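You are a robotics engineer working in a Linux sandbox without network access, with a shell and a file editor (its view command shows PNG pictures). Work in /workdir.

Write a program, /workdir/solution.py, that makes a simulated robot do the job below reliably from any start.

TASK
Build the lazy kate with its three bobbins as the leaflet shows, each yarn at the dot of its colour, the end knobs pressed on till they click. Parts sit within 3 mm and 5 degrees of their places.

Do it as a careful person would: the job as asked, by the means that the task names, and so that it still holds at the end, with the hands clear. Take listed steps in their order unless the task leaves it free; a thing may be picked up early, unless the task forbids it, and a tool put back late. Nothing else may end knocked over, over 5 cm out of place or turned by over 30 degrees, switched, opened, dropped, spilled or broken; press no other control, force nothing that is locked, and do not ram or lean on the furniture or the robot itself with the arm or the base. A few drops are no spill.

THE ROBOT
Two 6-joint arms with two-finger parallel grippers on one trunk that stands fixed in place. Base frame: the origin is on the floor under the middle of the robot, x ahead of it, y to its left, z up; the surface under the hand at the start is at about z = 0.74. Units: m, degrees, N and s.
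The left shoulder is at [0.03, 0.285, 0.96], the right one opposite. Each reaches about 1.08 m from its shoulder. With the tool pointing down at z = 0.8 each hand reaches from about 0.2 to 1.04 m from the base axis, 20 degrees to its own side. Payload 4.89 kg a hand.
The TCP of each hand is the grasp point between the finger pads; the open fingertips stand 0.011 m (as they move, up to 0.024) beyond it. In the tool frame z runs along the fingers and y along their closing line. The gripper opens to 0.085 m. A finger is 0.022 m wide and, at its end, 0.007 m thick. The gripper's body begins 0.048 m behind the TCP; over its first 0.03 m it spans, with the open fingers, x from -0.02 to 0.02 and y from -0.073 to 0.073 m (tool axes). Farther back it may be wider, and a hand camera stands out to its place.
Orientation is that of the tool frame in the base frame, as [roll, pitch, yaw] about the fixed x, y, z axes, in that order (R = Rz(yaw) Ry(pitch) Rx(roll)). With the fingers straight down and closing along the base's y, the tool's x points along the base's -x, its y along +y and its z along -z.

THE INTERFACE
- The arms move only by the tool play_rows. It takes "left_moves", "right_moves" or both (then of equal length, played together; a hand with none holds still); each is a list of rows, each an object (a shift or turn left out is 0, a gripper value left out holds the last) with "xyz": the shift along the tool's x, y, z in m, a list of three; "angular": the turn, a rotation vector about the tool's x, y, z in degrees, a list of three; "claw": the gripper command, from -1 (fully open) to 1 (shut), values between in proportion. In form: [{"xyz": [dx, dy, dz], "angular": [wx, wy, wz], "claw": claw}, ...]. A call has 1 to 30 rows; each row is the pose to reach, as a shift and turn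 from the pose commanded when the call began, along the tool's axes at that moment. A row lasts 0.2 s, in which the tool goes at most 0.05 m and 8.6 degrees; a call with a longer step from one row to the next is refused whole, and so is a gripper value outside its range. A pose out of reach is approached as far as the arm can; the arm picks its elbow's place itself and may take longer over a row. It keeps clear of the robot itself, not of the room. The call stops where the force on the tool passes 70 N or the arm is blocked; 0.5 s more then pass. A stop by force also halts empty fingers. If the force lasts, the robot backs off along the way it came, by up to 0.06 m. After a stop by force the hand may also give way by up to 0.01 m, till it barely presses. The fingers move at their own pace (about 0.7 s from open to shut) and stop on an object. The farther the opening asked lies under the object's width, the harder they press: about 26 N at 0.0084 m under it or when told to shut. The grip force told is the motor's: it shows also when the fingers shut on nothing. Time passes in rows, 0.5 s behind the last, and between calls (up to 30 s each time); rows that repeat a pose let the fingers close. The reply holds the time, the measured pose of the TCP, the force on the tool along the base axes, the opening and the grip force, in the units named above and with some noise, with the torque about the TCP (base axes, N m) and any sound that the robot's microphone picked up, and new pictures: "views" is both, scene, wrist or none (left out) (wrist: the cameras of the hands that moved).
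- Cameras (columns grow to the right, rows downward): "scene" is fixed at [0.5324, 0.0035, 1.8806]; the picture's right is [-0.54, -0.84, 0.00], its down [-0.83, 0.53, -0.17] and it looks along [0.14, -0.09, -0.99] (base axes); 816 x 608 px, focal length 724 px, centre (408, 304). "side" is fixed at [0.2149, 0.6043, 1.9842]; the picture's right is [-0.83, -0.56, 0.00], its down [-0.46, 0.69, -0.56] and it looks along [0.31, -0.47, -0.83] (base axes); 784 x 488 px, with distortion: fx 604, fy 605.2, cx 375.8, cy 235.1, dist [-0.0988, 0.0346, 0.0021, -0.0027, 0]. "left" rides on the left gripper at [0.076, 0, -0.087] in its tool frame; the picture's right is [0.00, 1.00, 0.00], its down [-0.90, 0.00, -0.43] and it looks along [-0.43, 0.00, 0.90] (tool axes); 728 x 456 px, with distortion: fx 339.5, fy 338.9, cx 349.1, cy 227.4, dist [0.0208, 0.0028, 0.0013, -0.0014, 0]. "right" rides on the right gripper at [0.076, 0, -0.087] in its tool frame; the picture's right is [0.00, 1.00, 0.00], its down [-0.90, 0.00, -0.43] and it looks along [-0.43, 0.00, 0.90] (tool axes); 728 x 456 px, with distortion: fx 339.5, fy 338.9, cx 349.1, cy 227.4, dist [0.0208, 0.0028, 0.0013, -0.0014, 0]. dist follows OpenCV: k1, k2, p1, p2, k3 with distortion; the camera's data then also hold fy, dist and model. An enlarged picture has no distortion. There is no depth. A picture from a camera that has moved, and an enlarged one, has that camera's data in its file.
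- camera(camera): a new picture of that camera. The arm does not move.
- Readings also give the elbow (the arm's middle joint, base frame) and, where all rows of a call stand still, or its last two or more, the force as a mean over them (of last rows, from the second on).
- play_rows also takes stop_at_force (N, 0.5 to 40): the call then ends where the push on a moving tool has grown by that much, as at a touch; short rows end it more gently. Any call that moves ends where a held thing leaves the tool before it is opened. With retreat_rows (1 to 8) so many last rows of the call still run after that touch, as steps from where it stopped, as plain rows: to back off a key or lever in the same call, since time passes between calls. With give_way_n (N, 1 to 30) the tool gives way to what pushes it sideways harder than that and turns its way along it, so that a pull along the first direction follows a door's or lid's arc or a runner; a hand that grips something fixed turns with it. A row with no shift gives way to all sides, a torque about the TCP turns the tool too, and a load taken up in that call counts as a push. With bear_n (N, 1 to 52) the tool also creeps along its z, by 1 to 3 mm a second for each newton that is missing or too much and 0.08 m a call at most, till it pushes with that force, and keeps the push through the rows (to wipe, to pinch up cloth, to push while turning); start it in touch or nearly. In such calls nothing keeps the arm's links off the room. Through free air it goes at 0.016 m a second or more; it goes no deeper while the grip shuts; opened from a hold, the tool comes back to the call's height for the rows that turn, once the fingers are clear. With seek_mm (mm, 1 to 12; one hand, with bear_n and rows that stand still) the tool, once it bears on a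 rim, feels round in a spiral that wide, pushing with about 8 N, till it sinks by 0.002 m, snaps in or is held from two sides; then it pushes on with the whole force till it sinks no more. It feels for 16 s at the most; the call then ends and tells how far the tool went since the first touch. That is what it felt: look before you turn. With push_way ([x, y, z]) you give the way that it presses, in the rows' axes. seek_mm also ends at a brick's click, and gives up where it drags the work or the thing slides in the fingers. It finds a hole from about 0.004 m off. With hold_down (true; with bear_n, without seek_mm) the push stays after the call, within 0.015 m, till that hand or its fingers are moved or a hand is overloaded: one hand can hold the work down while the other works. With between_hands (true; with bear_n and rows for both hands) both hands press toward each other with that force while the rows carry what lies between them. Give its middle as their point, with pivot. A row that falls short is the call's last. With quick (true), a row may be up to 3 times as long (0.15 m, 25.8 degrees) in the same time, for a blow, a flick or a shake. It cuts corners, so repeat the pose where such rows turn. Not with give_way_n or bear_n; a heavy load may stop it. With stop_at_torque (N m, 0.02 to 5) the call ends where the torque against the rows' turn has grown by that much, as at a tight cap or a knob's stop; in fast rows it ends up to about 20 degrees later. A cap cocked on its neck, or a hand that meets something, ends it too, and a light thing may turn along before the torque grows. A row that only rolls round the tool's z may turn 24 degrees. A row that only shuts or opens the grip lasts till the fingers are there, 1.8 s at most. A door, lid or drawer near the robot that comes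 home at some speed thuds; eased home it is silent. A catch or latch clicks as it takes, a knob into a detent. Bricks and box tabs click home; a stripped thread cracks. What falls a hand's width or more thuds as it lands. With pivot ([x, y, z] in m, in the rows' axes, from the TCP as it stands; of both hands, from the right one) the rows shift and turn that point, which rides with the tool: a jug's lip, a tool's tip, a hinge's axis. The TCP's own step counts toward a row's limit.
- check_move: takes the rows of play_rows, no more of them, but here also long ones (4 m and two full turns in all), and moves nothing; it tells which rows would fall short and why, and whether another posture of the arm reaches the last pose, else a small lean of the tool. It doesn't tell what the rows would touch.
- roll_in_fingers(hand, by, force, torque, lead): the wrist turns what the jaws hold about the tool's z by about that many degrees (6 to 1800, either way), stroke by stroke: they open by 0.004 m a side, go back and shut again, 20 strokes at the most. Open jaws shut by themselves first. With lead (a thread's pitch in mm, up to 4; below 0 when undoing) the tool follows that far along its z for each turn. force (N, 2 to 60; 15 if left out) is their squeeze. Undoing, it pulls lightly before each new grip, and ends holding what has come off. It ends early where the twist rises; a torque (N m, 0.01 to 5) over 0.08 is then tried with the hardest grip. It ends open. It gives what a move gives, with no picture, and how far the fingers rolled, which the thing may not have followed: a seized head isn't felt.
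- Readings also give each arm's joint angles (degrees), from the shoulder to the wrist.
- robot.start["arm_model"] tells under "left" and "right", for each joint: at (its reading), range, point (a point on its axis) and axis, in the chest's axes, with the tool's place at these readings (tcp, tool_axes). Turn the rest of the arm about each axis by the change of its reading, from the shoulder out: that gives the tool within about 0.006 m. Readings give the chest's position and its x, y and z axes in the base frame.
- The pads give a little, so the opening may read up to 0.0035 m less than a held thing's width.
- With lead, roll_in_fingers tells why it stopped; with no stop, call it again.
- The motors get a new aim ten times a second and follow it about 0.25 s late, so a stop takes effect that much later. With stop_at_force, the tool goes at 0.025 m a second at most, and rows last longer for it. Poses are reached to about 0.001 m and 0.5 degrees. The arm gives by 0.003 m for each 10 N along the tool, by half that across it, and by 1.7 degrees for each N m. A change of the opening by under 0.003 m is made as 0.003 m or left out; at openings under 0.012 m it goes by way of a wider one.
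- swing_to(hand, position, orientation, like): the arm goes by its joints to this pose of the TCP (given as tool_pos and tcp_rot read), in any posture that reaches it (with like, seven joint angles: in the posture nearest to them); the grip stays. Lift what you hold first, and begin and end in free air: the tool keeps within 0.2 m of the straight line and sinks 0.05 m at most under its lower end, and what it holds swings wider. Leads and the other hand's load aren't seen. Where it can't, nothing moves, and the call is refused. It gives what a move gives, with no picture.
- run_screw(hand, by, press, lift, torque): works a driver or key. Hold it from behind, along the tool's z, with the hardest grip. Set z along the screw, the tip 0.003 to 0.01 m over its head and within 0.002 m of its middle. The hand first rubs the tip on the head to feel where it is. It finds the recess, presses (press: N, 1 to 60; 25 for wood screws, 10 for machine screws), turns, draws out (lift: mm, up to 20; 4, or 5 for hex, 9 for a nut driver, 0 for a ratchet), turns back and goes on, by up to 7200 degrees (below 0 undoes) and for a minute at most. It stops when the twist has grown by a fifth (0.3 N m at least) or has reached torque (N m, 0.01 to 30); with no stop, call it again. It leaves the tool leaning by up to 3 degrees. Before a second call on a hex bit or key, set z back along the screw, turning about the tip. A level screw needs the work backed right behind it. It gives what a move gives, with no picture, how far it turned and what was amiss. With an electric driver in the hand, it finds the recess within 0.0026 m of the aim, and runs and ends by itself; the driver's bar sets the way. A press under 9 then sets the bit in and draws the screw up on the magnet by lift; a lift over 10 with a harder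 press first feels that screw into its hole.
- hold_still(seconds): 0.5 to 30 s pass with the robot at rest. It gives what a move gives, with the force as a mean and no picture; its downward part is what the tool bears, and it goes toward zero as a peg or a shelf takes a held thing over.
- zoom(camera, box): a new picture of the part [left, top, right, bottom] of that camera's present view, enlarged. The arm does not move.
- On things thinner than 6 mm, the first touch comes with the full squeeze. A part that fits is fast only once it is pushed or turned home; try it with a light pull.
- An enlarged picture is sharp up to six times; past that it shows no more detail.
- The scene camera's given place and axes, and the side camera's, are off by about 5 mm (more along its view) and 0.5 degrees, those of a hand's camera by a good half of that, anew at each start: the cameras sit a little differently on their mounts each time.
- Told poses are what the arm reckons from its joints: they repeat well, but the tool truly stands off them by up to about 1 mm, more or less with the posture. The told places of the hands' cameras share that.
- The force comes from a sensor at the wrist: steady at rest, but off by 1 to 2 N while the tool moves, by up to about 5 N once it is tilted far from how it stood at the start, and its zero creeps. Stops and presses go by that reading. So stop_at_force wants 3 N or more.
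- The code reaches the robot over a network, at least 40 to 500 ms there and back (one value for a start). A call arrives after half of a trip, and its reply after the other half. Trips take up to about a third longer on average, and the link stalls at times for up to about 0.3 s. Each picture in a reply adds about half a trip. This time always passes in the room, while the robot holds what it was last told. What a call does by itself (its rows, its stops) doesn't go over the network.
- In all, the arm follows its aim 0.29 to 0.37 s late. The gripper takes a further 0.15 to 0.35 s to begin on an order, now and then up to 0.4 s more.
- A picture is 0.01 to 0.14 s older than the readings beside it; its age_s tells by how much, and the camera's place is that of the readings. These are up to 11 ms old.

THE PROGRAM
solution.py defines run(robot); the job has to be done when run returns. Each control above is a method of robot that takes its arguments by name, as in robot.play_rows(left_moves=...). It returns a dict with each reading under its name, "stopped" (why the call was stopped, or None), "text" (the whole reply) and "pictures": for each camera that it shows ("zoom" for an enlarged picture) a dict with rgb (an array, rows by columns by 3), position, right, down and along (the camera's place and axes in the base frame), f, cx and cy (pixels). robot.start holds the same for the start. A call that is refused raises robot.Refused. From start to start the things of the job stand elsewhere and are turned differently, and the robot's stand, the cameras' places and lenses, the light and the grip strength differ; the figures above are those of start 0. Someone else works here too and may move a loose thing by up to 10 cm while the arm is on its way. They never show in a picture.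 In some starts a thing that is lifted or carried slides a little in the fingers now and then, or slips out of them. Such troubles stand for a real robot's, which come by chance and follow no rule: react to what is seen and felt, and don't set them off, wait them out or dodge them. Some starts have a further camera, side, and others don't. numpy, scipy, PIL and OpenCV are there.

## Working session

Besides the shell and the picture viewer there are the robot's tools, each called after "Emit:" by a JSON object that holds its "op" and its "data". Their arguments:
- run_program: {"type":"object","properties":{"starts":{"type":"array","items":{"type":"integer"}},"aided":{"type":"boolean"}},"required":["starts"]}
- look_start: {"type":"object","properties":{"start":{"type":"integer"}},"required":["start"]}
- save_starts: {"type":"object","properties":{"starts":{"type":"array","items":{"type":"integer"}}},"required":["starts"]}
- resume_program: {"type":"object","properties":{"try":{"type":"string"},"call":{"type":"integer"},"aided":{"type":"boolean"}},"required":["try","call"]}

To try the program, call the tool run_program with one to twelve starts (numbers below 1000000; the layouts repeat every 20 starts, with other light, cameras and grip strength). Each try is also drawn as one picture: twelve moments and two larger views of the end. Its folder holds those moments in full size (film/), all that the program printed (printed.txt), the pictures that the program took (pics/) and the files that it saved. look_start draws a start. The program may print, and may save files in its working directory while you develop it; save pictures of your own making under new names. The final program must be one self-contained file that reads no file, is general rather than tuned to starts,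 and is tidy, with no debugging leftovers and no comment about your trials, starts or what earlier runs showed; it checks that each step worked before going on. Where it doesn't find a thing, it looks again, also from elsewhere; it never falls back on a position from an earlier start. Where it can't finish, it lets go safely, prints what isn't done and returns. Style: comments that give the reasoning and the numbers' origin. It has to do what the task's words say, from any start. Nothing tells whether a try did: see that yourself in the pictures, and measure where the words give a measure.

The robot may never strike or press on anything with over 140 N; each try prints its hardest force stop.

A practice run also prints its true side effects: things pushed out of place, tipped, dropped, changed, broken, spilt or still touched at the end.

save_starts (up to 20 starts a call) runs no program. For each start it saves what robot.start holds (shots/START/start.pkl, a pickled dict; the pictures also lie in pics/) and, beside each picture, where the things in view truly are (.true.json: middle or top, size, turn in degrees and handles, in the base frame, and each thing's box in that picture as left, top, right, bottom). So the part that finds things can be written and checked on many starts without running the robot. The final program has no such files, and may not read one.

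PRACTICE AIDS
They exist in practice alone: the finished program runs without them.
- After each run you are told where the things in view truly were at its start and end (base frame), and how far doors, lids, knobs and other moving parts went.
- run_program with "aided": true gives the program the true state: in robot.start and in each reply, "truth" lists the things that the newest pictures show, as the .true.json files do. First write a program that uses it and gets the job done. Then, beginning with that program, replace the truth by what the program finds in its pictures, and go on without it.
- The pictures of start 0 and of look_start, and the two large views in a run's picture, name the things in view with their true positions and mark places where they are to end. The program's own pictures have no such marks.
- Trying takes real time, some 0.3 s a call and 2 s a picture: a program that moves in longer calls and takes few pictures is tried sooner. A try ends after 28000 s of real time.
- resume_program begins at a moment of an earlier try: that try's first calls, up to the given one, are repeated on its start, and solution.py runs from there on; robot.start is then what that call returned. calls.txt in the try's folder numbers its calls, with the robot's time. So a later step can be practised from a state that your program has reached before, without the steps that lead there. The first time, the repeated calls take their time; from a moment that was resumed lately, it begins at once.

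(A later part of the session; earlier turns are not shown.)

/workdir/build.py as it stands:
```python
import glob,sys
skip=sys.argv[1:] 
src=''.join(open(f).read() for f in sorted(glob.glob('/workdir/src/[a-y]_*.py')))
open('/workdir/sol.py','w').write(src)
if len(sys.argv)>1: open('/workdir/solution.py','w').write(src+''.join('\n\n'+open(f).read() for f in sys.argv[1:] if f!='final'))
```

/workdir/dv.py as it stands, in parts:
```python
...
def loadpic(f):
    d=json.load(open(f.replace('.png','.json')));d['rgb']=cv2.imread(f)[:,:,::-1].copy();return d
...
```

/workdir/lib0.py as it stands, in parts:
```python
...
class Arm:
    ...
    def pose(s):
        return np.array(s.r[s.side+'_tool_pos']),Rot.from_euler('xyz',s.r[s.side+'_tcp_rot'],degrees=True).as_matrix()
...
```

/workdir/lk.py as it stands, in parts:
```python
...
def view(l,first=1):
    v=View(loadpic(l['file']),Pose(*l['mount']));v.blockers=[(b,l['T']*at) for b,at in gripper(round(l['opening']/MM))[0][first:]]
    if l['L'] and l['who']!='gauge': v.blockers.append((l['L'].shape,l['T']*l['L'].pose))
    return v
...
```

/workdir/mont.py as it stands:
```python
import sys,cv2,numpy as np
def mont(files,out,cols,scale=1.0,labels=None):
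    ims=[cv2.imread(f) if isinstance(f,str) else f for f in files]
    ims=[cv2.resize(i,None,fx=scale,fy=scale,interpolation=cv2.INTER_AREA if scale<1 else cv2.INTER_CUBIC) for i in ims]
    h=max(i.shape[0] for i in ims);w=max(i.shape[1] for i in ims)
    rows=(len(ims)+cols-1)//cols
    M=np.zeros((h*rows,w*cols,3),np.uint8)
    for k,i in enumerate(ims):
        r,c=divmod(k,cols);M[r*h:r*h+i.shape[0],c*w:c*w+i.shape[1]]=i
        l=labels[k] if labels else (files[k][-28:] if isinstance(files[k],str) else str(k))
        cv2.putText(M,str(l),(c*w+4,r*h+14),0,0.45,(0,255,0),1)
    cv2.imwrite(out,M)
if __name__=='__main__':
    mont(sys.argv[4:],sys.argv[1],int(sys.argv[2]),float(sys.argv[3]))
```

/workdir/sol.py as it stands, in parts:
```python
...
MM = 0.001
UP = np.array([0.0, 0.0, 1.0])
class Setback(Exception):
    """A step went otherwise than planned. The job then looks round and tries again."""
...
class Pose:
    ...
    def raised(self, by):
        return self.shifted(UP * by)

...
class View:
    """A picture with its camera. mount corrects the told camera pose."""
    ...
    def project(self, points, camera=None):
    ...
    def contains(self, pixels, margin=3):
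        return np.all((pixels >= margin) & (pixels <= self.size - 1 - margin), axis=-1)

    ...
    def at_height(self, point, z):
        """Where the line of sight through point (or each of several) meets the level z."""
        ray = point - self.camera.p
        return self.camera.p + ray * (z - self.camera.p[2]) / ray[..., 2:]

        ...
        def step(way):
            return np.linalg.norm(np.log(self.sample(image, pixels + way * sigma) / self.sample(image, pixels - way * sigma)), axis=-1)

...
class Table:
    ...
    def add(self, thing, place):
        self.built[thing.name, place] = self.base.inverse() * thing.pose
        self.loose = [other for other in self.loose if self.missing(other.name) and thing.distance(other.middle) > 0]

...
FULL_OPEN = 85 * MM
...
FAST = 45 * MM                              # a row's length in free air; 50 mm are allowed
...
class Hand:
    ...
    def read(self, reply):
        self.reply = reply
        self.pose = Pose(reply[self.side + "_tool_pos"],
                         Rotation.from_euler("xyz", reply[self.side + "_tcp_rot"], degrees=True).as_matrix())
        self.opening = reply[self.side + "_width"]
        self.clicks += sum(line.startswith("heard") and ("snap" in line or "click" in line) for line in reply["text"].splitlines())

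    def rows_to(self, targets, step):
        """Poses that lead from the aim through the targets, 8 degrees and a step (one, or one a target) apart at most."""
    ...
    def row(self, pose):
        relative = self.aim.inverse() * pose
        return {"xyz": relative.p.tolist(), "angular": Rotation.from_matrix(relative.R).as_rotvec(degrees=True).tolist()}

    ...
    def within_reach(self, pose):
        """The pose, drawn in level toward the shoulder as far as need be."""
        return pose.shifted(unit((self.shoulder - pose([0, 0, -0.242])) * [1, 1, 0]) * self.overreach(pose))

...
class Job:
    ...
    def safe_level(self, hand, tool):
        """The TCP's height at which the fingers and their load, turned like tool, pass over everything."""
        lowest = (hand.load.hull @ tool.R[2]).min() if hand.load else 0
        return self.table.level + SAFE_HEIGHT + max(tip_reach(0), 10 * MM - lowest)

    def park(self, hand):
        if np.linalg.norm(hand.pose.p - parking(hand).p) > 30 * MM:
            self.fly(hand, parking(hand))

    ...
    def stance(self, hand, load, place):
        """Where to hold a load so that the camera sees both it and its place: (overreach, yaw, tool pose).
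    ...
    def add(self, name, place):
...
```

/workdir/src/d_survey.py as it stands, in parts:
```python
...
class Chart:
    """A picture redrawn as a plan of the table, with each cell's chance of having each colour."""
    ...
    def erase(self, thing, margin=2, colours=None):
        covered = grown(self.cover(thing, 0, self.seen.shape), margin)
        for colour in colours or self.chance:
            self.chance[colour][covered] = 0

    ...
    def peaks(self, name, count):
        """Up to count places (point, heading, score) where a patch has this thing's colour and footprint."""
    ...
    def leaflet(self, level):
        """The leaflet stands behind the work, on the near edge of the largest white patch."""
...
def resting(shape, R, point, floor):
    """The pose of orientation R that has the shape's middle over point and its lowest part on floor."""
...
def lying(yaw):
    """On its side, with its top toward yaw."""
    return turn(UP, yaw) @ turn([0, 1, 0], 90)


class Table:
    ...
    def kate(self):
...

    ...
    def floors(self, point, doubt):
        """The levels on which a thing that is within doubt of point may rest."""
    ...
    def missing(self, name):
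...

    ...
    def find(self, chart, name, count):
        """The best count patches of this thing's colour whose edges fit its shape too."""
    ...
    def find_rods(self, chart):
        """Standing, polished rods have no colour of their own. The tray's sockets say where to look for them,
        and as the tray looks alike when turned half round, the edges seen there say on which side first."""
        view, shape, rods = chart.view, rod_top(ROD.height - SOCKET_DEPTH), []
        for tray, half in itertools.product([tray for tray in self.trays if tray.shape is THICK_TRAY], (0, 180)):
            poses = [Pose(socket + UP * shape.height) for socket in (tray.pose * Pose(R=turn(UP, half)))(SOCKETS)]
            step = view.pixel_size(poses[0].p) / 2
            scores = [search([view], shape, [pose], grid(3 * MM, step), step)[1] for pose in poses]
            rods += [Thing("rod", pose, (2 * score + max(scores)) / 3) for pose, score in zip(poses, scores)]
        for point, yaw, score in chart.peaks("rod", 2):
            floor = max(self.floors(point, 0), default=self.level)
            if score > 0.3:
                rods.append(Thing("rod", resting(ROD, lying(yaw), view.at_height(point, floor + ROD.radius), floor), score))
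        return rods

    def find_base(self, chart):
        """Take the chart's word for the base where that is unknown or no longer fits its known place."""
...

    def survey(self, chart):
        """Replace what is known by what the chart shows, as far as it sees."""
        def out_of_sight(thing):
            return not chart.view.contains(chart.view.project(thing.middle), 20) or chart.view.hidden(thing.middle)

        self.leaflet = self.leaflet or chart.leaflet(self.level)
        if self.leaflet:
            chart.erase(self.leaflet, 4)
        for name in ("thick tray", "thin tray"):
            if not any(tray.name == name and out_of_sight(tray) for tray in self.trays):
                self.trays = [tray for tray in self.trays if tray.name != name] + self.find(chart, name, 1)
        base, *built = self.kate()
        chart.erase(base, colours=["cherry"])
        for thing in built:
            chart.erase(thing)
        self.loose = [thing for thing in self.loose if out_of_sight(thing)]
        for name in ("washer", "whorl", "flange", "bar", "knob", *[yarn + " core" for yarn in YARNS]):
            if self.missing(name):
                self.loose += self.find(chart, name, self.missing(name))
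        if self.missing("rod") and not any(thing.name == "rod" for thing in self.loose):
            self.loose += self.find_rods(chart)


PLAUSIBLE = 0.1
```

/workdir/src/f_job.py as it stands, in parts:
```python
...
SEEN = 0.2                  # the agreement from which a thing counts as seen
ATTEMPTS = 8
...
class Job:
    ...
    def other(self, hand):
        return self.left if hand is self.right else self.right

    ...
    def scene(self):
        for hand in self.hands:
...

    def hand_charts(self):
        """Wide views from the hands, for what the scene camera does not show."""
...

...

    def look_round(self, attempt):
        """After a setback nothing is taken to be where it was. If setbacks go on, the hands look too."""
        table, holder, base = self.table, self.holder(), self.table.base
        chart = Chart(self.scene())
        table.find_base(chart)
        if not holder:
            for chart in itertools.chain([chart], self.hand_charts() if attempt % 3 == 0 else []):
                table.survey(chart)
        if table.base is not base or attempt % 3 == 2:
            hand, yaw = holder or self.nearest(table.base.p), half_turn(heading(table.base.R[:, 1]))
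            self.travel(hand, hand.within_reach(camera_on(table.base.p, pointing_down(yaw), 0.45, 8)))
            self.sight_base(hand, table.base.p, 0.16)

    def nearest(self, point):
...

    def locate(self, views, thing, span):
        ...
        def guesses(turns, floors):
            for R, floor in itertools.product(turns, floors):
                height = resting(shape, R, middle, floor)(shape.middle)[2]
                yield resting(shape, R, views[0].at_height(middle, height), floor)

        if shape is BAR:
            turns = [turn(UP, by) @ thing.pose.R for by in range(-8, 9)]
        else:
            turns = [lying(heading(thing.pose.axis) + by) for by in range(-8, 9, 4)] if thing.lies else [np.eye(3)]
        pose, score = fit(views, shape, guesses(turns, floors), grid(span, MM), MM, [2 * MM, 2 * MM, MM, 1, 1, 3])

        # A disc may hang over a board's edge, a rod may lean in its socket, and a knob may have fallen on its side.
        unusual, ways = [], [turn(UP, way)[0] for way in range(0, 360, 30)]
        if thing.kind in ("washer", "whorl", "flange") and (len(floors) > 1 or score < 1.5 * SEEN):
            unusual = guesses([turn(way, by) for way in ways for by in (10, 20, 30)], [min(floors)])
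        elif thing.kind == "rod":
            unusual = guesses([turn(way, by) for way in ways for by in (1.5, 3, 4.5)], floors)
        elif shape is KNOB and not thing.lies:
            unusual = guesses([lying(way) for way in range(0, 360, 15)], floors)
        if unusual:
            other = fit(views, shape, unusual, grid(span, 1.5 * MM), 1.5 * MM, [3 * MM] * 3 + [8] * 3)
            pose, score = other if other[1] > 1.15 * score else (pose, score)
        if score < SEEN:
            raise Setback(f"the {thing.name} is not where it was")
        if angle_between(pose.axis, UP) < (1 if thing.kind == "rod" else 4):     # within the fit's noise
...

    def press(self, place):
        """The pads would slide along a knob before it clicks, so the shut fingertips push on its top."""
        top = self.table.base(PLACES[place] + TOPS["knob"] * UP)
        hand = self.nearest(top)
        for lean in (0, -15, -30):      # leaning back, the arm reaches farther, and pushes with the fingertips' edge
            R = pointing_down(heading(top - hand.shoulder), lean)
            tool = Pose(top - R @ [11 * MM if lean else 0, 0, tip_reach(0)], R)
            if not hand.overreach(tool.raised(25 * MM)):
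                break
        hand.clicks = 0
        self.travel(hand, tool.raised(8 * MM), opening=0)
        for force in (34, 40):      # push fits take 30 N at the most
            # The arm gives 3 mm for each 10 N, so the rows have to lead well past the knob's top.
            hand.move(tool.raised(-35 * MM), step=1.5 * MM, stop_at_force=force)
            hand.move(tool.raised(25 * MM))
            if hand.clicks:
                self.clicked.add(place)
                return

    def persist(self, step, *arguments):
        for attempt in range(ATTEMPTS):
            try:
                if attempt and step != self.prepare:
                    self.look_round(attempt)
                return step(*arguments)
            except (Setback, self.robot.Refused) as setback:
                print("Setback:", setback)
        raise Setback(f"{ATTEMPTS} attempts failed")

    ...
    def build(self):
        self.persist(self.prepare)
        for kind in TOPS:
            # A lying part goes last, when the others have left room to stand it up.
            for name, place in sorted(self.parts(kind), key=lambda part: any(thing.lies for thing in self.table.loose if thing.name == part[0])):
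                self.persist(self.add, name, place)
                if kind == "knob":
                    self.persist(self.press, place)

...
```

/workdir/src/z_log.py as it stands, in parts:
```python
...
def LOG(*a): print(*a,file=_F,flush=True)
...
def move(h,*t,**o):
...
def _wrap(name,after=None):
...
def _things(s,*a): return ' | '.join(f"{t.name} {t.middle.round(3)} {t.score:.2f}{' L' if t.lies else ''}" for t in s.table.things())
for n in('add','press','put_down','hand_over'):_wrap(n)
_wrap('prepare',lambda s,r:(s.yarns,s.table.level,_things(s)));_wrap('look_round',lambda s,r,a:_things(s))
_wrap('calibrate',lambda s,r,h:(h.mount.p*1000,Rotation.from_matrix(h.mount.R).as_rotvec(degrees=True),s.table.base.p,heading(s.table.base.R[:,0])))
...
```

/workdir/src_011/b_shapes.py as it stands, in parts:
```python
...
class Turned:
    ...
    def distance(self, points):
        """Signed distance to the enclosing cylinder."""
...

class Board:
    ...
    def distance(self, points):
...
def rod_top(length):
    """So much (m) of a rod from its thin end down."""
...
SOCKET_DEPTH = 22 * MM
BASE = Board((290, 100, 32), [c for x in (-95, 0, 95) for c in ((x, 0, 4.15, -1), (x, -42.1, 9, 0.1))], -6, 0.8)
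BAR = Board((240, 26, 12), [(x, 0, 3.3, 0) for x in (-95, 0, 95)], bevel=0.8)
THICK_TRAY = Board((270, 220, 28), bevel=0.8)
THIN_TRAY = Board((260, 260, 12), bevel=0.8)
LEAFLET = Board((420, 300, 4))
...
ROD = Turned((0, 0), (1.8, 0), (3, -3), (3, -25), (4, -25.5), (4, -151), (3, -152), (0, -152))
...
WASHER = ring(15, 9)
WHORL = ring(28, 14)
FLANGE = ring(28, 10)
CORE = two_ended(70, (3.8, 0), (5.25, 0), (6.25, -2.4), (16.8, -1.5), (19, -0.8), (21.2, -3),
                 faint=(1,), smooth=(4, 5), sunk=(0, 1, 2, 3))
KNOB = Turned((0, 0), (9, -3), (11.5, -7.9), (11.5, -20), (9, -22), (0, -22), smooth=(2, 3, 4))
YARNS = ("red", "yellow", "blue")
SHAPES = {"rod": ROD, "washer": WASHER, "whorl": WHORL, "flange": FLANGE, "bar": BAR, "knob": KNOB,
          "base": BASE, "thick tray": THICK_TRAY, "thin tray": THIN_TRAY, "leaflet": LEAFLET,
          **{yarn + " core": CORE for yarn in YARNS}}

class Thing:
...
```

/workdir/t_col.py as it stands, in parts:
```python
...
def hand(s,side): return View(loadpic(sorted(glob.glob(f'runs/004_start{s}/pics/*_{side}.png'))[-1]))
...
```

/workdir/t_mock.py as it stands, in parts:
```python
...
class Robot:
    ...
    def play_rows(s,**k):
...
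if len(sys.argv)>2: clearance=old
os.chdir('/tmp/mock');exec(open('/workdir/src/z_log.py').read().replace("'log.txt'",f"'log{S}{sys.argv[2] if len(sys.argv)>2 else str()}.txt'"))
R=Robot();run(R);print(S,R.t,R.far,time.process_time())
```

View /workdir/v/a.png

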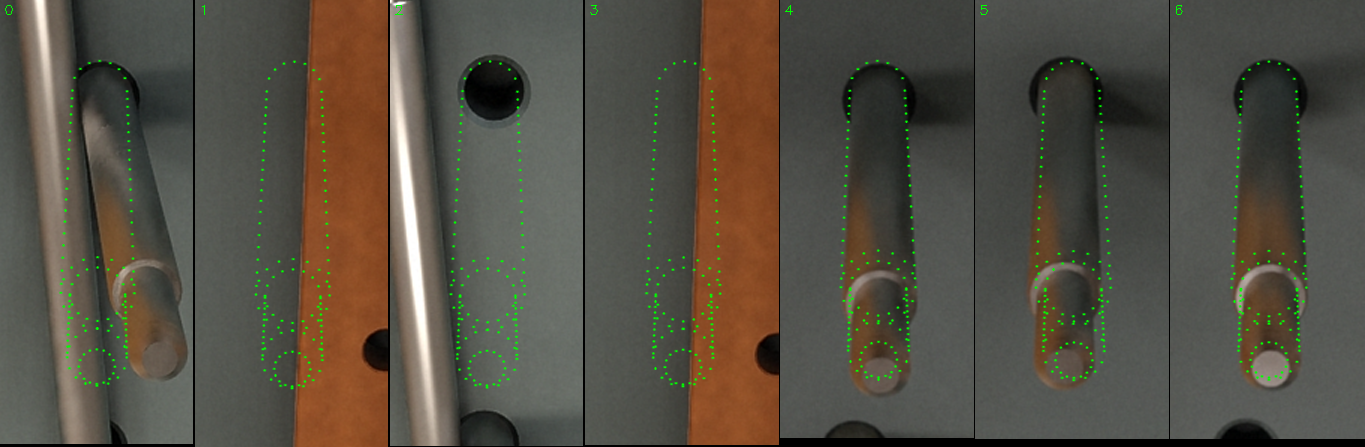

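```bash
cd /workdir && python - <<'E'
def sub(f,a,b,n=1):
    s=open(f).read();assert s.count(a)>=1,(f,a);open(f,'w').write(s.replace(a,b,n))
f='src/f_job.py'
sub(f,'''        elif thing.kind == "rod":
            unusual''','''        elif thing.kind == "rod" and score < 1.5 * SEEN:
            unusual''')
sub(f,"if thing.lies else [np.eye(3)]","if thing.lies else [np.eye(3), thing.pose.R]")
sub(f,'''    def look_round(self, attempt):
        """After a setback nothing is taken to be where it was. If setbacks go on, the hands look too."""
        table, holder, base = self.table, self.holder(), self.table.base
        chart = Chart(self.scene())
        table.find_base(chart)
        if not holder:
            for chart in itertools.chain([chart], self.hand_charts() if attempt % 3 == 0 else []):
                table.survey(chart)
''','''    def look_round(self, attempt, name):
        """After a setback nothing is taken to be where it was. If setbacks go on, the hands look for the part too."""
        table, holder, base = self.table, self.holder(), self.table.base
        chart = Chart(self.scene())
        table.find_base(chart)
        if not holder:
            table.survey(chart)
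        if not holder and attempt % 3 == 0:
            for chart in self.hand_charts():
                table.supplement(chart, [name])
''')
sub(f,'''    def persist(self, step, *arguments):
        for attempt in range(ATTEMPTS):
            try:
                if attempt and step != self.prepare:
                    self.look_round(attempt)
                return step(*arguments)''','''    def persist(self, step, *part):
        for attempt in range(ATTEMPTS):
            try:
                if attempt and part:
                    self.look_round(attempt, part[0])
                return step(*part)''')
sub(f,"    def press(self, place):","    def press(self, name, place):")
sub(f,'TOPS["knob"] * UP)\n        hand = self.nearest(top)','TOPS[name] * UP)\n        hand = self.nearest(top)')
sub(f,"self.persist(self.press, place)","self.persist(self.press, name, place)")
f='src/d_survey.py'
s=open(f).read()
i=s.index('    def survey(self, chart):');j=s.index('PLAUSIBLE = 0.1')
s=s[:i]+'''    def survey(self, chart):
        """Replace what is known by what the chart shows, as far as it sees."""
        def out_of_sight(things):
            return [thing for thing in things if not chart.view.contains(chart.view.project(thing.middle), 20)]

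        self.trays, self.loose = out_of_sight(self.trays), out_of_sight(self.loose)
        self.supplement(chart, PARTS)

    def supplement(self, chart, names):
        """Add the trays and the named parts, where the chart shows one that is not yet known."""
        self.leaflet = self.leaflet or chart.leaflet(self.level)
        if self.leaflet:
            chart.erase(self.leaflet, 4)
        for name in ("thick tray", "thin tray"):
            if all(tray.name != name for tray in self.trays):
                self.trays += self.find(chart, name, 1)
        base, *built = self.kate()
        chart.erase(base, colours=["cherry"])
        for thing in built:
            chart.erase(thing)
        for name in filter(self.missing, names):
            known = [thing for thing in self.loose if thing.name == name]
            found = self.find_rods(chart) if name == "rod" else self.find(chart, name, self.missing(name))
            self.loose += [thing for thing in found if all(other.distance(thing.middle) > 10 * MM for other in known)]


'''+s[j:]
open(f,'w').write(s)
sub(f,'''        view, shape, rods = chart.view, rod_top(ROD.height - SOCKET_DEPTH), []
        for tray, half in''','''        view, shape, rods = chart.view, rod_top(ROD.height - SOCKET_DEPTH), []
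        for point, yaw, score in chart.peaks("rod", self.missing("rod")):
            floor = max(self.floors(point, 0), default=self.level)
            if score > 0.3:
                rods.append(Thing("rod", resting(ROD, lying(yaw), view.at_height(point, floor + ROD.radius), floor), score))
        if len(rods) == self.missing("rod"):
            return rods
        for tray, half in''')
sub(f,'''        for point, yaw, score in chart.peaks("rod", 2):
            floor = max(self.floors(point, 0), default=self.level)
            if score > 0.3:
                rods.append(Thing("rod", resting(ROD, lying(yaw), view.at_height(point, floor + ROD.radius), floor), score))
        return rods
''','''        return rods
''')
sub(f,'''        """Standing, polished rods have no colour of their own. The tray's sockets say where to look for them,
        and as the tray looks alike when turned half round, the edges seen there say on which side first."""''','''        """Lying rods show as streaks. Standing, they have no colour of their own: the tray's sockets say where to look
        for them, and as the tray looks alike when turned half round, the edges seen there say on which side first."""''')
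sub('src/b_shapes.py','''SHAPES = {"rod": ROD, "washer": WASHER, "whorl": WHORL, "flange": FLANGE, "bar": BAR, "knob": KNOB,
          "base": BASE, "thick tray": THICK_TRAY, "thin tray": THIN_TRAY, "leaflet": LEAFLET,
          **{yarn + " core": CORE for yarn in YARNS}}''','''PARTS = {"rod": ROD, "washer": WASHER, "whorl": WHORL, "flange": FLANGE, "bar": BAR, "knob": KNOB,
         **{yarn + " core": CORE for yarn in YARNS}}
SHAPES = {"base": BASE, "thick tray": THICK_TRAY, "thin tray": THIN_TRAY, "leaflet": LEAFLET, **PARTS}''')
sub('src/z_log.py',"_wrap('look_round',lambda s,r,a:_things(s))","_wrap('look_round',lambda s,r,*a:_things(s))")
E
python build.py; python t_mock.py 8; cat x5.py
```

```text
The lazy kate is built.
8 521.6000000000001 0.899293212809168 36.177792662
def build(self):
    self.persist(self.prepare)
    rng=np.random.default_rng(int(abs(self.table.base.p[0])*1e5))
    for name,place in [('rod',0),('knob',0),('rod',1),('knob',1),('rod',2),('knob',2),('bar',1)]:
        try:
            self.table.visited=[]
            if name!='rod': self.table.loose=[t for t in self.table.loose]
            hand=self.pick(name,place)
            _,yaw,waiting=self.stance(hand,hand.load,place)
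            high=hand.aim.raised(self.safe_level(hand,hand.aim)-hand.aim.p[2])
            hand.move(hand.aim.raised(24*MM),step=12*MM)
            poses=hand.rows_to([high,hand.within_reach(waiting.raised(max(0,high.p[2]-waiting.p[2])))],FAST)
            k=int(rng.integers(0,max(1,len(poses)-2)))
            rows=[hand.row(p) for p in poses];rows[k]['claw']=0.0
            hand.load=None
            hand.read(self.robot.play_rows(**{hand.side+'_moves':rows}));hand.aim=hand.pose
            LOG('DROP',name,k,len(poses),hand.reply['text'][-200:])
            self.scene()
        except Setback as e: print(name,e)
    for c in self.hand_charts(): pass
    self.scene()
    self.yarns=[]
Job.build=build
```

```bash
cd /workdir && for f in runs/01[01]_start*/log.txt; do grep -n -B4 "!! add the .* has left" $f | grep -v "!!" | cut -c1-330 | sed "s|^|${f:9:8} |" | tail -2; done; grep -h "!! add" runs/01[01]_start*/log.txt | sort | uniq -c
```

```text
start107 381-    pick [-0.7  0.  -3.2] [0. 0.]
start107 382-   r 348.4 fly [ 0.756  -0.0052  0.9999] e [-11.5 -92.5  -1.1] [-0.3  0.2 -0.2] F [0.5, -0.4, 0.8] w 0.0 {'opening': None} ['heard: thud', 'stopped in row 11 (right hand): the held thing left the tool; the commanded pose is now the measured one']
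start110 434-    pick [ 0.  0. 11.] [ 0.2 -0. ]
start110 435-   r 447.3 fly [0.7153 0.0999 0.9534] e [  -3.  -230.9   10.5] [-0.1  0.2  0.1] F [0.3, -0.5, 0.6] w 0.0016 {'opening': None} ['heard: thud', 'stopped in row 11 (right hand): the held thing left the tool; the commanded pose is now the measured one']
start114 507-    pick [-0.1 -0.  11.7] [ 0. -0.]
start114 508-   r 562.7 fly [0.6535 0.1341 0.955 ] e [  20.2 -194.5    7. ] [-0.   0.2  0.3] F [0.3, 0.5, 0.2] w 0.0 {'opening': None} ['heard: thud', 'stopped in row 15 (right hand): the held thing left the tool; the commanded pose is now the measured one']
start118 411-    options right yaw -45 lean 45 rating 0.0 gap 28.3
start118 412-   r 373.1 fly [ 0.7402 -0.3003  0.7966] e [  0.1   0.2 138.7] [-0.1 -0.1  0. ] F [0.0, -0.3, 0.0] w 0.0 {'opening': None} ['heard: thud', 'stopped in row 15 (right hand): the held thing left the tool; the commanded pose is now the measured one']
      1 !! add a part did not go in
      4 !! add a rod's tip is not where it should be
      2 !! add the bar did not go in
      2 !! add the blue core has left the fingers
      2 !! add the blue core is not where it was
      2 !! add the flange has left the fingers
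      2 !! add the red core is not where it was
      2 !! add the right arm did not arrive: None
      4 !! add the rod did not go in
      1 !! add the washer is not where it was
      2 !! add the whorl has left the fingers
      2 !! add the whorl is not where it was
      1 !! add the yellow core has left the fingers
```

```bash
cd /workdir && cat > x8.py <<'E'
_rng=[None];_left=[3]
_insert=Job.insert
def insert(self,hand,place):
    if _rng[0] is None: _rng[0]=np.random.default_rng(int(abs(self.table.base.p[0])*1e6))
    rng=_rng[0];key=(hand.load.name,place);done=self.__dict__.setdefault('_done',set())
    if key not in done and rng.random()<{'bar':0.5}.get(hand.load.kind,0.25):
        done.add(key)
        _,yaw,waiting=self.stance(hand,hand.load,place);self.park(self.other(hand))
        high=hand.within_reach(hand.aim.raised(max(0,self.safe_level(hand,hand.aim)-hand.aim.p[2])))
        hand.move(hand.aim.raised(24*MM),step=12*MM)
        poses=hand.rows_to([high,hand.within_reach(waiting.raised(max(0,high.p[2]-waiting.p[2])))],FAST)[:30]
        k=int(rng.integers(0,max(1,len(poses)-1)))
        rows=[hand.row(p) for p in poses];rows[k]['claw']=float(np.clip(1-2*(hand.load.shape.width+0.01)/FULL_OPEN,-1,1))
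        name=hand.load.name;hand.load=None
        hand.read(self.robot.play_rows(**{hand.side+'_moves':rows}));hand.aim=hand.pose
        LOG('!! DROP',name,k,len(poses),poses[min(k+1,len(poses)-1)].p)
        raise Setback('dropped '+name)
    done.add(key)
    return _insert(self,hand,place)
Job.insert=insert
ATTEMPTS=7
E
python build.py src/z_log.py x8.py; cp -r src src_023
```

```text
(no output)
```

Emit:
{"op": "run_program", "data": {"starts": [160,161,162,163,164,165,166,167]}}

```text
start 160: the program ran to its end; ended at 543 s after 315 calls; force stops 0; side effects: none; picture: runs/023_start160/film.png
truly, at the start (base frame, m): lazy kate base middle [0.648, -0.033, 0.756], turned -127.0 degrees; steel rod middle [0.648, 0.243, 0.822], turned -98.0 degrees; brake washer middle [0.67, 0.291, 0.772], turned -98.0 degrees; grooved whorl middle [0.617, -0.29, 0.759], turned -87.0 degrees; wound core middle [0.796, -0.368, 0.787], turned -87.0 degrees; bobbin flange middle [0.693, -0.262, 0.757], turned -12.0 degrees; steel rod middle [0.703, 0.235, 0.822], turned -98.0 degrees; brake washer middle [0.74, 0.281, 0.772], turned -98.0 degrees; grooved whorl middle [0.622, -0.377, 0.759], turned -87.0 degrees; wound core middle [0.863, -0.439, 0.775], turned 108.0 degrees; bobbin flange middle [0.712, -0.358, 0.757], turned 138.0 degrees; steel rod middle [0.757, 0.227, 0.822], turned -98.0 degrees; brake washer middle [0.809, 0.271, 0.772], turned -98.0 degrees; grooved whorl middle [0.626, -0.464, 0.759], turned -87.0 degrees; wound core middle [0.769, -0.256, 0.787], turned -138.0 degrees; bobbin flange middle [0.702, -0.475, 0.757], turned -77.0 degrees
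truly, at the end (base frame, m): lazy kate base middle [0.648, -0.033, 0.756], turned -127.0 degrees; steel rod middle [0.596, -0.112, 0.827], turned -104.0 degrees; brake washer middle [0.653, -0.036, 0.777], turned -98.0 degrees; grooved whorl middle [0.711, 0.039, 0.789], turned -92.0 degrees; wound core middle [0.796, -0.368, 0.787], turned -87.0 degrees; bobbin flange middle [0.693, -0.262, 0.757], turned -12.0 degrees; steel rod middle [0.711, 0.039, 0.827], turned -97.0 degrees; brake washer middle [0.596, -0.113, 0.778], turned -108.0 degrees; grooved whorl middle [0.717, -0.043, 0.767], turned -102.0 degrees; wound core middle [0.863, -0.439, 0.775], turned 108.0 degrees; bobbin flange middle [0.712, -0.358, 0.757], turned 138.0 degrees; steel rod middle [0.653, -0.037, 0.827], turned -97.0 degrees; brake washer middle [0.711, 0.039, 0.777], turned -103.0 degrees; grooved whorl middle [0.653, -0.037, 0.789], turned 113.0 degrees; wound core middle [0.769, -0.256, 0.787], turned -138.0 degrees; bobbin flange middle [0.702, -0.475, 0.757], turned -77.0 degrees
Setback: dropped rod
Setback: dropped washer
Setback: the washer is not where it was
Setback: the washer is not where it was
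Setback: dropped whorl
Setback: the whorl is not where it was
Setback: dropped whorl
Setback: no whorl is to be seen
Setback: no whorl is to be seen
Setback: no whorl is to be seen
Setback: no whorl is to be seen
Setback: no whorl is to be seen
Setback: no whorl is to be seen
Setback: no whorl is to be seen
Giving up: 7 attempts failed
Not done: whorl at the blue dot, red core at the red dot, yellow core at the yellow dot, blue core at the blue dot, flange at the red dot, flange at the yellow dot, flange at the blue dot, bar at the yellow dot, knob at the red dot, knob at the yellow dot, knob at the blue dot, click at the red dot, click at the yellow dot, click at the blue dot

start 161: the program ran to its end; ended at 776 s after 431 calls; force stops 0; side effects: none; picture: runs/023_start161/film.png
truly, at the start (base frame, m): lazy kate base middle [0.636, 0.096, 0.756], turned -157.0 degrees; steel rod middle [0.588, 0.288, 0.822], turned -74.0 degrees; brake washer middle [0.589, 0.341, 0.772], turned -74.0 degrees; grooved whorl middle [0.573, -0.178, 0.759], turned -90.0 degrees; wound core middle [0.742, -0.245, 0.787], turned 14.0 degrees; bobbin flange middle [0.656, -0.148, 0.757], turned -81.0 degrees; steel rod middle [0.641, 0.302, 0.822], turned -74.0 degrees; brake washer middle [0.656, 0.36, 0.772], turned -74.0 degrees; grooved whorl middle [0.573, -0.265, 0.759], turned -90.0 degrees; wound core middle [0.847, -0.326, 0.761], turned 94.0 degrees; bobbin flange middle [0.66, -0.265, 0.757], turned -90.0 degrees; steel rod middle [0.694, 0.317, 0.822], turned -74.0 degrees; brake washer middle [0.724, 0.378, 0.772], turned -74.0 degrees; grooved whorl middle [0.551, -0.341, 0.759], turned -19.0 degrees; wound core middle [0.747, -0.178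, 0.787], turned -90.0 degrees; bobbin flange middle [0.66, -0.352, 0.757], turned -90.0 degrees
truly, at the end (base frame, m): lazy kate base middle [0.636, 0.096, 0.756], turned -157.0 degrees; steel rod middle [0.726, 0.128, 0.827], turned -74.0 degrees; brake washer middle [0.551, 0.053, 0.777], turned -67.0 degrees; grooved whorl middle [0.639, 0.091, 0.789], turned -90.0 degrees; wound core middle [0.727, 0.128, 0.831], turned -32.0 degrees; bobbin flange middle [0.596, 0.016, 0.767], turned -99.0 degrees; steel rod middle [0.639, 0.091, 0.827], turned -87.0 degrees; brake washer middle [0.639, 0.091, 0.777], turned -67.0 degrees; grooved whorl middle [0.726, 0.128, 0.789], turned -166.0 degrees; wound core middle [0.639, 0.09, 0.831], turned 135.0 degrees; bobbin flange middle [0.64, 0.09, 0.871], turned -90.0 degrees; steel rod middle [0.551, 0.053, 0.827], turned -38.0 degrees; brake washer middle [0.726, 0.128, 0.777], turned -82.0 degrees; grooved whorl middle [0.551, 0.053, 0.789], turned -12.0 degrees; wound core middle [0.551, 0.053, 0.831], turned -90.0 degrees; bobbin flange middle [0.726, 0.128, 0.871], turned -150.0 degrees
Setback: dropped rod
Setback: dropped rod
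Setback: the washer is not where it was
Setback: dropped red core
Setback: dropped flange
Setback: no flange is to be seen
Setback: no flange is to be seen
Setback: no flange is to be seen
Setback: no flange is to be seen
Setback: no flange is to be seen
Setback: no flange is to be seen
Giving up: 7 attempts failed
Not done: flange at the blue dot, bar at the yellow dot, knob at the red dot, knob at the yellow dot, knob at the blue dot, click at the red dot, click at the yellow dot, click at the blue dot

start 162: the program ran to its end; ended at 1029 s after 591 calls; force stops 0; side effects: none; picture: runs/023_start162/film.png
truly, at the start (base frame, m): lazy kate base middle [0.662, -0.046, 0.756], turned 170.0 degrees; steel rod middle [0.62, 0.207, 0.822], turned -92.0 degrees; brake washer middle [0.636, 0.258, 0.772], turned -92.0 degrees; grooved whorl middle [0.619, -0.282, 0.759], turned -87.0 degrees; wound core middle [0.791, -0.336, 0.787], turned 74.0 degrees; bobbin flange middle [0.723, -0.248, 0.757], turned -75.0 degrees; steel rod middle [0.675, 0.206, 0.822], turned -92.0 degrees; brake washer middle [0.706, 0.256, 0.772], turned -92.0 degrees; grooved whorl middle [0.623, -0.369, 0.759], turned -87.0 degrees; wound core middle [0.827, -0.473, 0.787], turned -133.0 degrees; bobbin flange middle [0.71, -0.365, 0.757], turned -87.0 degrees; steel rod middle [0.729, 0.204, 0.822], turned -92.0 degrees; brake washer middle [0.776, 0.254, 0.772], turned -92.0 degrees; grooved whorl middle [0.594, -0.461, 0.759], turned 125.0 degrees; wound core middle [0.792, -0.274, 0.787], turned -87.0 degrees; bobbin flange middle [0.719, -0.475, 0.757], turned 153.0 degrees
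truly, at the end (base frame, m): lazy kate base middle [0.662, -0.046, 0.756], turned 170.0 degrees; steel rod middle [0.661, -0.052, 0.827], turned 168.0 degrees; brake washer middle [0.661, -0.052, 0.777], turned -88.0 degrees; grooved whorl middle [0.568, -0.035, 0.789], turned -86.0 degrees; wound core middle [0.755, -0.069, 0.831], turned 113.0 degrees; bobbin flange middle [0.661, -0.052, 0.871], turned -75.0 degrees; steel rod middle [0.567, -0.035, 0.827], turned -97.0 degrees; brake washer middle [0.567, -0.035, 0.777], turned -91.0 degrees; grooved whorl middle [0.661, -0.052, 0.789], turned -73.0 degrees; wound core middle [0.661, -0.052, 0.831], turned -133.0 degrees; bobbin flange middle [0.755, -0.068, 0.871], turned -87.0 degrees; steel rod middle [0.755, -0.068, 0.827], turned -92.0 degrees; brake washer middle [0.754, -0.068, 0.777], turned -40.0 degrees; grooved whorl middle [0.755, -0.069, 0.789], turned 134.0 degrees; wound core middle [0.567, -0.035, 0.831], turned -87.0 degrees; bobbin flange middle [0.567, -0.035, 0.871], turned 158.0 degrees
Setback: dropped rod
Setback: the whorl has left the fingers
Setback: dropped flange
Setback: dropped bar
Setback: dropped knob
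Setback: the knob is not where it was
Setback: the knob is not seen in its place
Setback: no knob is to be seen
Setback: the knob is out of reach
Setback: no knob is to be seen
Setback: no knob is to be seen
Setback: no knob is to be seen
Giving up: 7 attempts failed
Not done: knob at the blue dot, click at the blue dot

start 163: the program ran to its end; ended at 304 s after 170 calls; force stops 0; side effects: kate rod on the floor; picture: runs/023_start163/film.png
truly, at the start (base frame, m): lazy kate base middle [0.645, 0.006, 0.756], turned -143.0 degrees; steel rod middle [0.563, 0.208, 0.822], turned -89.0 degrees; brake washer middle [0.577, 0.26, 0.772], turned -89.0 degrees; grooved whorl middle [0.577, -0.198, 0.759], turned -138.0 degrees; wound core middle [0.74, -0.302, 0.787], turned -147.0 degrees; bobbin flange middle [0.66, -0.228, 0.757], turned -90.0 degrees; steel rod middle [0.618, 0.209, 0.822], turned -89.0 degrees; brake washer middle [0.647, 0.261, 0.772], turned -89.0 degrees; grooved whorl middle [0.573, -0.315, 0.759], turned -90.0 degrees; wound core middle [0.842, -0.367, 0.775], turned 3.0 degrees; bobbin flange middle [0.66, -0.315, 0.757], turned -90.0 degrees; steel rod middle [0.673, 0.21, 0.822], turned -89.0 degrees; brake washer middle [0.717, 0.262, 0.772], turned -89.0 degrees; grooved whorl middle [0.551, -0.431, 0.759], turned -33.0 degrees; wound core middle [0.748, -0.198, 0.787], turned 52.0 degrees; bobbin flange middle [0.66, -0.402, 0.757], turned -90.0 degrees
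truly, at the end (base frame, m): lazy kate base middle [0.645, 0.006, 0.756], turned -143.0 degrees; steel rod middle [0.06, 0.193, 0.004], turned -148.0 degrees; brake washer middle [0.577, 0.26, 0.772], turned -89.0 degrees; grooved whorl middle [0.577, -0.198, 0.759], turned -138.0 degrees; wound core middle [0.74, -0.302, 0.787], turned -147.0 degrees; bobbin flange middle [0.66, -0.228, 0.757], turned -90.0 degrees; steel rod middle [0.649, 0.001, 0.827], turned -89.0 degrees; brake washer middle [0.647, 0.261, 0.772], turned -89.0 degrees; grooved whorl middle [0.573, -0.315, 0.759], turned -90.0 degrees; wound core middle [0.842, -0.367, 0.775], turned 3.0 degrees; bobbin flange middle [0.66, -0.315, 0.757], turned -90.0 degrees; steel rod middle [0.725, 0.058, 0.827], turned -89.0 degrees; brake washer middle [0.717, 0.262, 0.772], turned -89.0 degrees; grooved whorl middle [0.551, -0.431, 0.759], turned -33.0 degrees; wound core middle [0.748, -0.198, 0.787], turned 52.0 degrees; bobbin flange middle [0.66, -0.402, 0.757], turned -90.0 degrees
Setback: dropped rod
Setback: the rod is not where it was
Setback: the rod is not where it was
Setback: the rod is not where it was
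Setback: the rod is not where it was
Setback: the rod is not where it was
Setback: the rod is not where it was
Setback: the rod is not where it was
Giving up: 7 attempts failed
Not done: rod at the blue dot, washer at the red dot, washer at the yellow dot, washer at the blue dot, whorl at the red dot, whorl at the yellow dot, whorl at the blue dot, red core at the red dot, yellow core at the yellow dot, blue core at the blue dot, flange at the red dot, flange at the yellow dot, flange at the blue dot, bar at the yellow dot, knob at the red dot, knob at the yellow dot, knob at the blue dot, click at the red dot, click at the yellow dot, click at the blue dot

start 164: the program ran to its end; ended at 334 s after 168 calls; force stops 0; side effects: none; picture: runs/023_start164/film.png
truly, at the start (base frame, m): lazy kate base middle [0.645, 0.035, 0.756], turned 25.0 degrees; steel rod middle [0.588, 0.259, 0.822], turned -74.0 degrees; brake washer middle [0.588, 0.312, 0.772], turned -74.0 degrees; grooved whorl middle [0.573, -0.178, 0.759], turned -90.0 degrees; wound core middle [0.747, -0.265, 0.787], turned -90.0 degrees; bobbin flange middle [0.672, -0.164, 0.757], turned 60.0 degrees; steel rod middle [0.64, 0.274, 0.822], turned -74.0 degrees; brake washer middle [0.655, 0.331, 0.772], turned -74.0 degrees; grooved whorl middle [0.573, -0.265, 0.759], turned -90.0 degrees; wound core middle [0.783, -0.389, 0.787], turned 173.0 degrees; bobbin flange middle [0.66, -0.265, 0.757], turned -90.0 degrees; steel rod middle [0.693, 0.289, 0.822], turned -74.0 degrees; brake washer middle [0.723, 0.351, 0.772], turned -74.0 degrees; grooved whorl middle [0.584, -0.361, 0.759], turned 16.0 degrees; wound core middle [0.747, -0.178, 0.787], turned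 -90.0 degrees; bobbin flange middle [0.673, -0.375, 0.757], turned 12.0 degrees
truly, at the end (base frame, m): lazy kate base middle [0.645, 0.035, 0.756], turned 25.0 degrees; steel rod middle [0.567, 0.016, 0.777], turned 5.0 degrees; brake washer middle [0.588, 0.312, 0.772], turned -74.0 degrees; grooved whorl middle [0.573, -0.178, 0.759], turned -90.0 degrees; wound core middle [0.747, -0.265, 0.787], turned -90.0 degrees; bobbin flange middle [0.672, -0.164, 0.757], turned 60.0 degrees; steel rod middle [0.643, 0.041, 0.827], turned -74.0 degrees; brake washer middle [0.655, 0.331, 0.772], turned -74.0 degrees; grooved whorl middle [0.573, -0.265, 0.759], turned -90.0 degrees; wound core middle [0.783, -0.389, 0.787], turned 173.0 degrees; bobbin flange middle [0.66, -0.265, 0.757], turned -90.0 degrees; steel rod middle [0.556, 0.001, 0.827], turned -74.0 degrees; brake washer middle [0.723, 0.351, 0.772], turned -74.0 degrees; grooved whorl middle [0.584, -0.361, 0.759], turned 16.0 degrees; wound core middle [0.747, -0.178, 0.787], turned -90.0 degrees; bobbin flange middle [0.673, -0.375, 0.757], turned 12.0 degrees
Setback: dropped rod
Setback: there is no room for the fingers at the rod
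Setback: the rod is not where it was
Setback: the rod is not where it was
Setback: there is no room for the fingers at the rod
Setback: the rod is not where it was
Setback: the rod is not where it was
Setback: there is no room for the fingers at the rod
Giving up: 7 attempts failed
Not done: rod at the blue dot, washer at the red dot, washer at the yellow dot, washer at the blue dot, whorl at the red dot, whorl at the yellow dot, whorl at the blue dot, red core at the red dot, yellow core at the yellow dot, blue core at the blue dot, flange at the red dot, flange at the yellow dot, flange at the blue dot, bar at the yellow dot, knob at the red dot, knob at the yellow dot, knob at the blue dot, click at the red dot, click at the yellow dot, click at the blue dot

start 165: the program ran to its end; ended at 799 s after 438 calls; force stops 0; side effects: none; picture: runs/023_start165/film.png
truly, at the start (base frame, m): lazy kate base middle [0.66, 0.03, 0.756], turned -39.0 degrees; steel rod middle [0.624, 0.254, 0.822], turned -85.0 degrees; brake washer middle [0.635, 0.307, 0.772], turned -85.0 degrees; grooved whorl middle [0.616, -0.19, 0.759], turned -88.0 degrees; wound core middle [0.803, -0.33, 0.787], turned -53.0 degrees; bobbin flange middle [0.72, -0.173, 0.757], turned -3.0 degrees; steel rod middle [0.679, 0.26, 0.822], turned -85.0 degrees; brake washer middle [0.704, 0.313, 0.772], turned -85.0 degrees; grooved whorl middle [0.62, -0.277, 0.759], turned -88.0 degrees; wound core middle [0.891, -0.323, 0.775], turned 74.0 degrees; bobbin flange middle [0.707, -0.25, 0.757], turned -83.0 degrees; steel rod middle [0.734, 0.265, 0.822], turned -85.0 degrees; brake washer middle [0.774, 0.32, 0.772], turned -85.0 degrees; grooved whorl middle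 [0.624, -0.383, 0.759], turned 121.0 degrees; wound core middle [0.79, -0.182, 0.787], turned -88.0 degrees; bobbin flange middle [0.71, -0.36, 0.757], turned -88.0 degrees
truly, at the end (base frame, m): lazy kate base middle [0.66, 0.03, 0.756], turned -39.0 degrees; steel rod middle [0.737, -0.025, 0.827], turned -82.0 degrees; brake washer middle [0.737, -0.025, 0.777], turned -72.0 degrees; grooved whorl middle [0.664, 0.035, 0.789], turned -86.0 degrees; wound core middle [0.591, 0.095, 0.831], turned -53.0 degrees; bobbin flange middle [0.729, -0.082, 0.778], turned 1.0 degrees; steel rod middle [0.591, 0.095, 0.827], turned -176.0 degrees; grooved whorl middle [0.59, 0.095, 0.789], turned -91.0 degrees; wound core middle [0.664, 0.036, 0.831], turned 74.0 degrees; bobbin flange middle [0.623, -0.019, 0.765], turned -80.0 degrees; steel rod middle [0.664, 0.035, 0.827], turned -84.0 degrees; grooved whorl middle [0.737, -0.025, 0.789], turned 168.0 degrees; wound core middle [0.738, -0.024, 0.831], turned -78.0 degrees; bobbin flange middle [0.591, 0.094, 0.871], turned -88.0 degrees; top rail middle [0.684, 0.426, 0.774], turned 5.0 degrees; end knob middle [0.599, 0.363, 0.779], turned -85.0 degrees
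Setback: dropped rod
Setback: dropped washer
Setback: dropped whorl
Setback: dropped blue core
Setback: dropped flange
Setback: dropped flange
Setback: the flange is not where it was
Setback: the flange is not where it was
Setback: the flange is not where it was
Setback: the flange is not where it was
Setback: the flange is not where it was
Setback: the flange is not where it was
Giving up: 7 attempts failed
Not done: flange at the yellow dot, flange at the blue dot, bar at the yellow dot, knob at the red dot, knob at the yellow dot, knob at the blue dot, click at the red dot, click at the yellow dot, click at the blue dot

start 166: the program ran to its end; ended at 993 s after 539 calls; force stops 0; side effects: none; picture: runs/023_start166/film.png
truly, at the start (base frame, m): lazy kate base middle [0.742, -0.006, 0.756], turned -10.0 degrees; steel rod middle [0.668, 0.227, 0.822], turned -75.0 degrees; brake washer middle [0.669, 0.28, 0.772], turned -75.0 degrees; grooved whorl middle [0.674, -0.202, 0.759], turned -93.0 degrees; wound core middle [0.879, -0.351, 0.787], turned -76.0 degrees; bobbin flange middle [0.761, -0.222, 0.757], turned -93.0 degrees; steel rod middle [0.721, 0.241, 0.822], turned -75.0 degrees; brake washer middle [0.737, 0.298, 0.772], turned -75.0 degrees; grooved whorl middle [0.669, -0.289, 0.759], turned -93.0 degrees; wound core middle [0.94, -0.417, 0.76], turned 91.0 degrees; bobbin flange middle [0.756, -0.293, 0.757], turned -93.0 degrees; steel rod middle [0.774, 0.255, 0.822], turned -75.0 degrees; brake washer middle [0.805, 0.316, 0.772], turned -75.0 degrees; grooved whorl middle [0.632, -0.378, 0.759], turned -24.0 degrees; wound core middle [0.847, -0.211, 0.787], turned -93.0 degrees; bobbin flange middle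 [0.795, -0.417, 0.757], turned -26.0 degrees
truly, at the end (base frame, m): lazy kate base middle [0.742, -0.006, 0.756], turned -10.0 degrees; steel rod middle [0.649, 0.017, 0.827], turned -75.0 degrees; brake washer middle [0.837, -0.017, 0.777], turned -58.0 degrees; grooved whorl middle [0.837, -0.016, 0.789], turned -96.0 degrees; wound core middle [0.65, 0.017, 0.831], turned -72.0 degrees; bobbin flange middle [0.837, -0.016, 0.871], turned -99.0 degrees; steel rod middle [0.743, 0.0, 0.827], turned -73.0 degrees; brake washer middle [0.65, 0.017, 0.777], turned -55.0 degrees; grooved whorl middle [0.65, 0.017, 0.789], turned -95.0 degrees; wound core middle [0.744, 0.0, 0.831], turned 106.0 degrees; bobbin flange middle [0.744, 0.0, 0.871], turned -53.0 degrees; steel rod middle [0.837, -0.017, 0.827], turned 124.0 degrees; brake washer middle [0.743, 0.0, 0.777], turned -55.0 degrees; grooved whorl middle [0.744, 0.0, 0.789], turned -10.0 degrees; wound core middle [0.837, -0.016, 0.831], turned -93.0 degrees; bobbin flange middle [0.65, 0.017, 0.871], turned -26.0 degrees
Setback: dropped rod
Setback: the rod is not where it was
Setback: a part did not go in
Setback: dropped red core
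Setback: the flange has left the fingers
Setback: dropped bar
The lazy kate is built.

start 167: the program ran to its end; ended at 788 s after 456 calls; force stops 0; side effects: none; picture: runs/023_start167/film.png
truly, at the start (base frame, m): lazy kate base middle [0.628, -0.019, 0.756], turned 5.0 degrees; steel rod middle [0.525, 0.217, 0.822], turned -97.0 degrees; brake washer middle [0.546, 0.266, 0.772], turned -97.0 degrees; grooved whorl middle [0.578, -0.192, 0.759], turned -16.0 degrees; wound core middle [0.747, -0.315, 0.787], turned -90.0 degrees; bobbin flange middle [0.66, -0.228, 0.757], turned -90.0 degrees; steel rod middle [0.579, 0.21, 0.822], turned -97.0 degrees; brake washer middle [0.615, 0.257, 0.772], turned -97.0 degrees; grooved whorl middle [0.57, -0.281, 0.759], turned -27.0 degrees; wound core middle [0.821, -0.399, 0.775], turned 17.0 degrees; bobbin flange middle [0.672, -0.328, 0.757], turned -134.0 degrees; steel rod middle [0.634, 0.203, 0.822], turned -97.0 degrees; brake washer middle [0.685, 0.248, 0.772], turned -97.0 degrees; grooved whorl middle [0.535, -0.396, 0.759], turned -119.0 degrees; wound core middle [0.728, -0.232, 0.787], turned -5.0 degrees; bobbin flange middle [0.664, -0.434, 0.757], turned 47.0 degrees
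truly, at the end (base frame, m): lazy kate base middle [0.628, -0.019, 0.756], turned 5.0 degrees; steel rod middle [0.628, -0.013, 0.827], turned -97.0 degrees; brake washer middle [0.722, -0.005, 0.777], turned 117.0 degrees; grooved whorl middle [0.628, -0.012, 0.789], turned -15.0 degrees; wound core middle [0.534, -0.021, 0.831], turned -91.0 degrees; bobbin flange middle [0.533, -0.021, 0.871], turned -90.0 degrees; steel rod middle [0.533, -0.021, 0.827], turned -98.0 degrees; brake washer middle [0.628, -0.012, 0.777], turned -111.0 degrees; grooved whorl middle [0.533, -0.021, 0.789], turned -20.0 degrees; wound core middle [0.628, -0.013, 0.831], turned 17.0 degrees; bobbin flange middle [0.629, -0.012, 0.871], turned -145.0 degrees; steel rod middle [0.723, -0.005, 0.827], turned -97.0 degrees; brake washer middle [0.533, -0.021, 0.777], turned -101.0 degrees; grooved whorl middle [0.723, -0.005, 0.789], turned -118.0 degrees; wound core middle [0.723, -0.004, 0.831], turned -5.0 degrees; bobbin flange middle [0.723, -0.004, 0.871], turned 35.0 degrees
Setback: dropped washer
Setback: dropped whorl
Setback: dropped flange
Setback: dropped flange
Setback: dropped bar
Setback: there is no room for the fingers at the bar
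Setback: there is no room for the fingers at the bar
Setback: there is no room for the fingers at the bar
Setback: there is no room for the fingers at the bar
Setback: there is no room for the fingers at the bar
Setback: there is no room for the fingers at the bar
Giving up: 7 attempts failed
Not done: bar at the yellow dot, knob at the red dot, knob at the yellow dot, knob at the blue dot, click at the red dot, click at the yellow dot, click at the blue dot
```

```bash
cd /workdir && cat > t_a.py <<'E'
from lk import *
ims=[];lab=[]
for s in (160,161,162,164,165,167):
    f=sorted(glob.glob(f'runs/023_start{s}/pics/*_scene.png'))[-1];v=View(loadpic(f));c=v.project(np.array([0.66,0.0,0.78])).astype(int)
    im=cv2.imread(f)[max(0,c[1]-110):c[1]+110,max(0,c[0]-140):c[0]+140];ims.append(im);lab.append(s)
mont(ims,'v/a.png',3,2,lab)
E
python t_a.py; grep -h "DROP" runs/023*/log.txt | wc -l; grep -h -B1 "has left" runs/023*/log.txt | grep stopped | cut -c1-260
```

```text
28
   r 332.9 fly [ 0.788  -0.0687  0.9539] e [-194.3 -393.9  -32.7] [-0.  -0.4 -0.1] F [0.8, 0.3, 0.0] w 0.0 {'opening': None} ['stopped in row 7 (right hand): the held thing left the tool; the commanded pose is now the measured one']
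   r 747.5 fly [ 0.8683 -0.017   0.9572] e [-112.7 -205.3  -43.5] [ 0.1 -0.1  0.1] F [0.2, 0.2, -1.1] w 0.0204 {'opening': None} ['stopped in row 6 (right hand): the held thing left the tool; the commanded pose is now the measured one']
```

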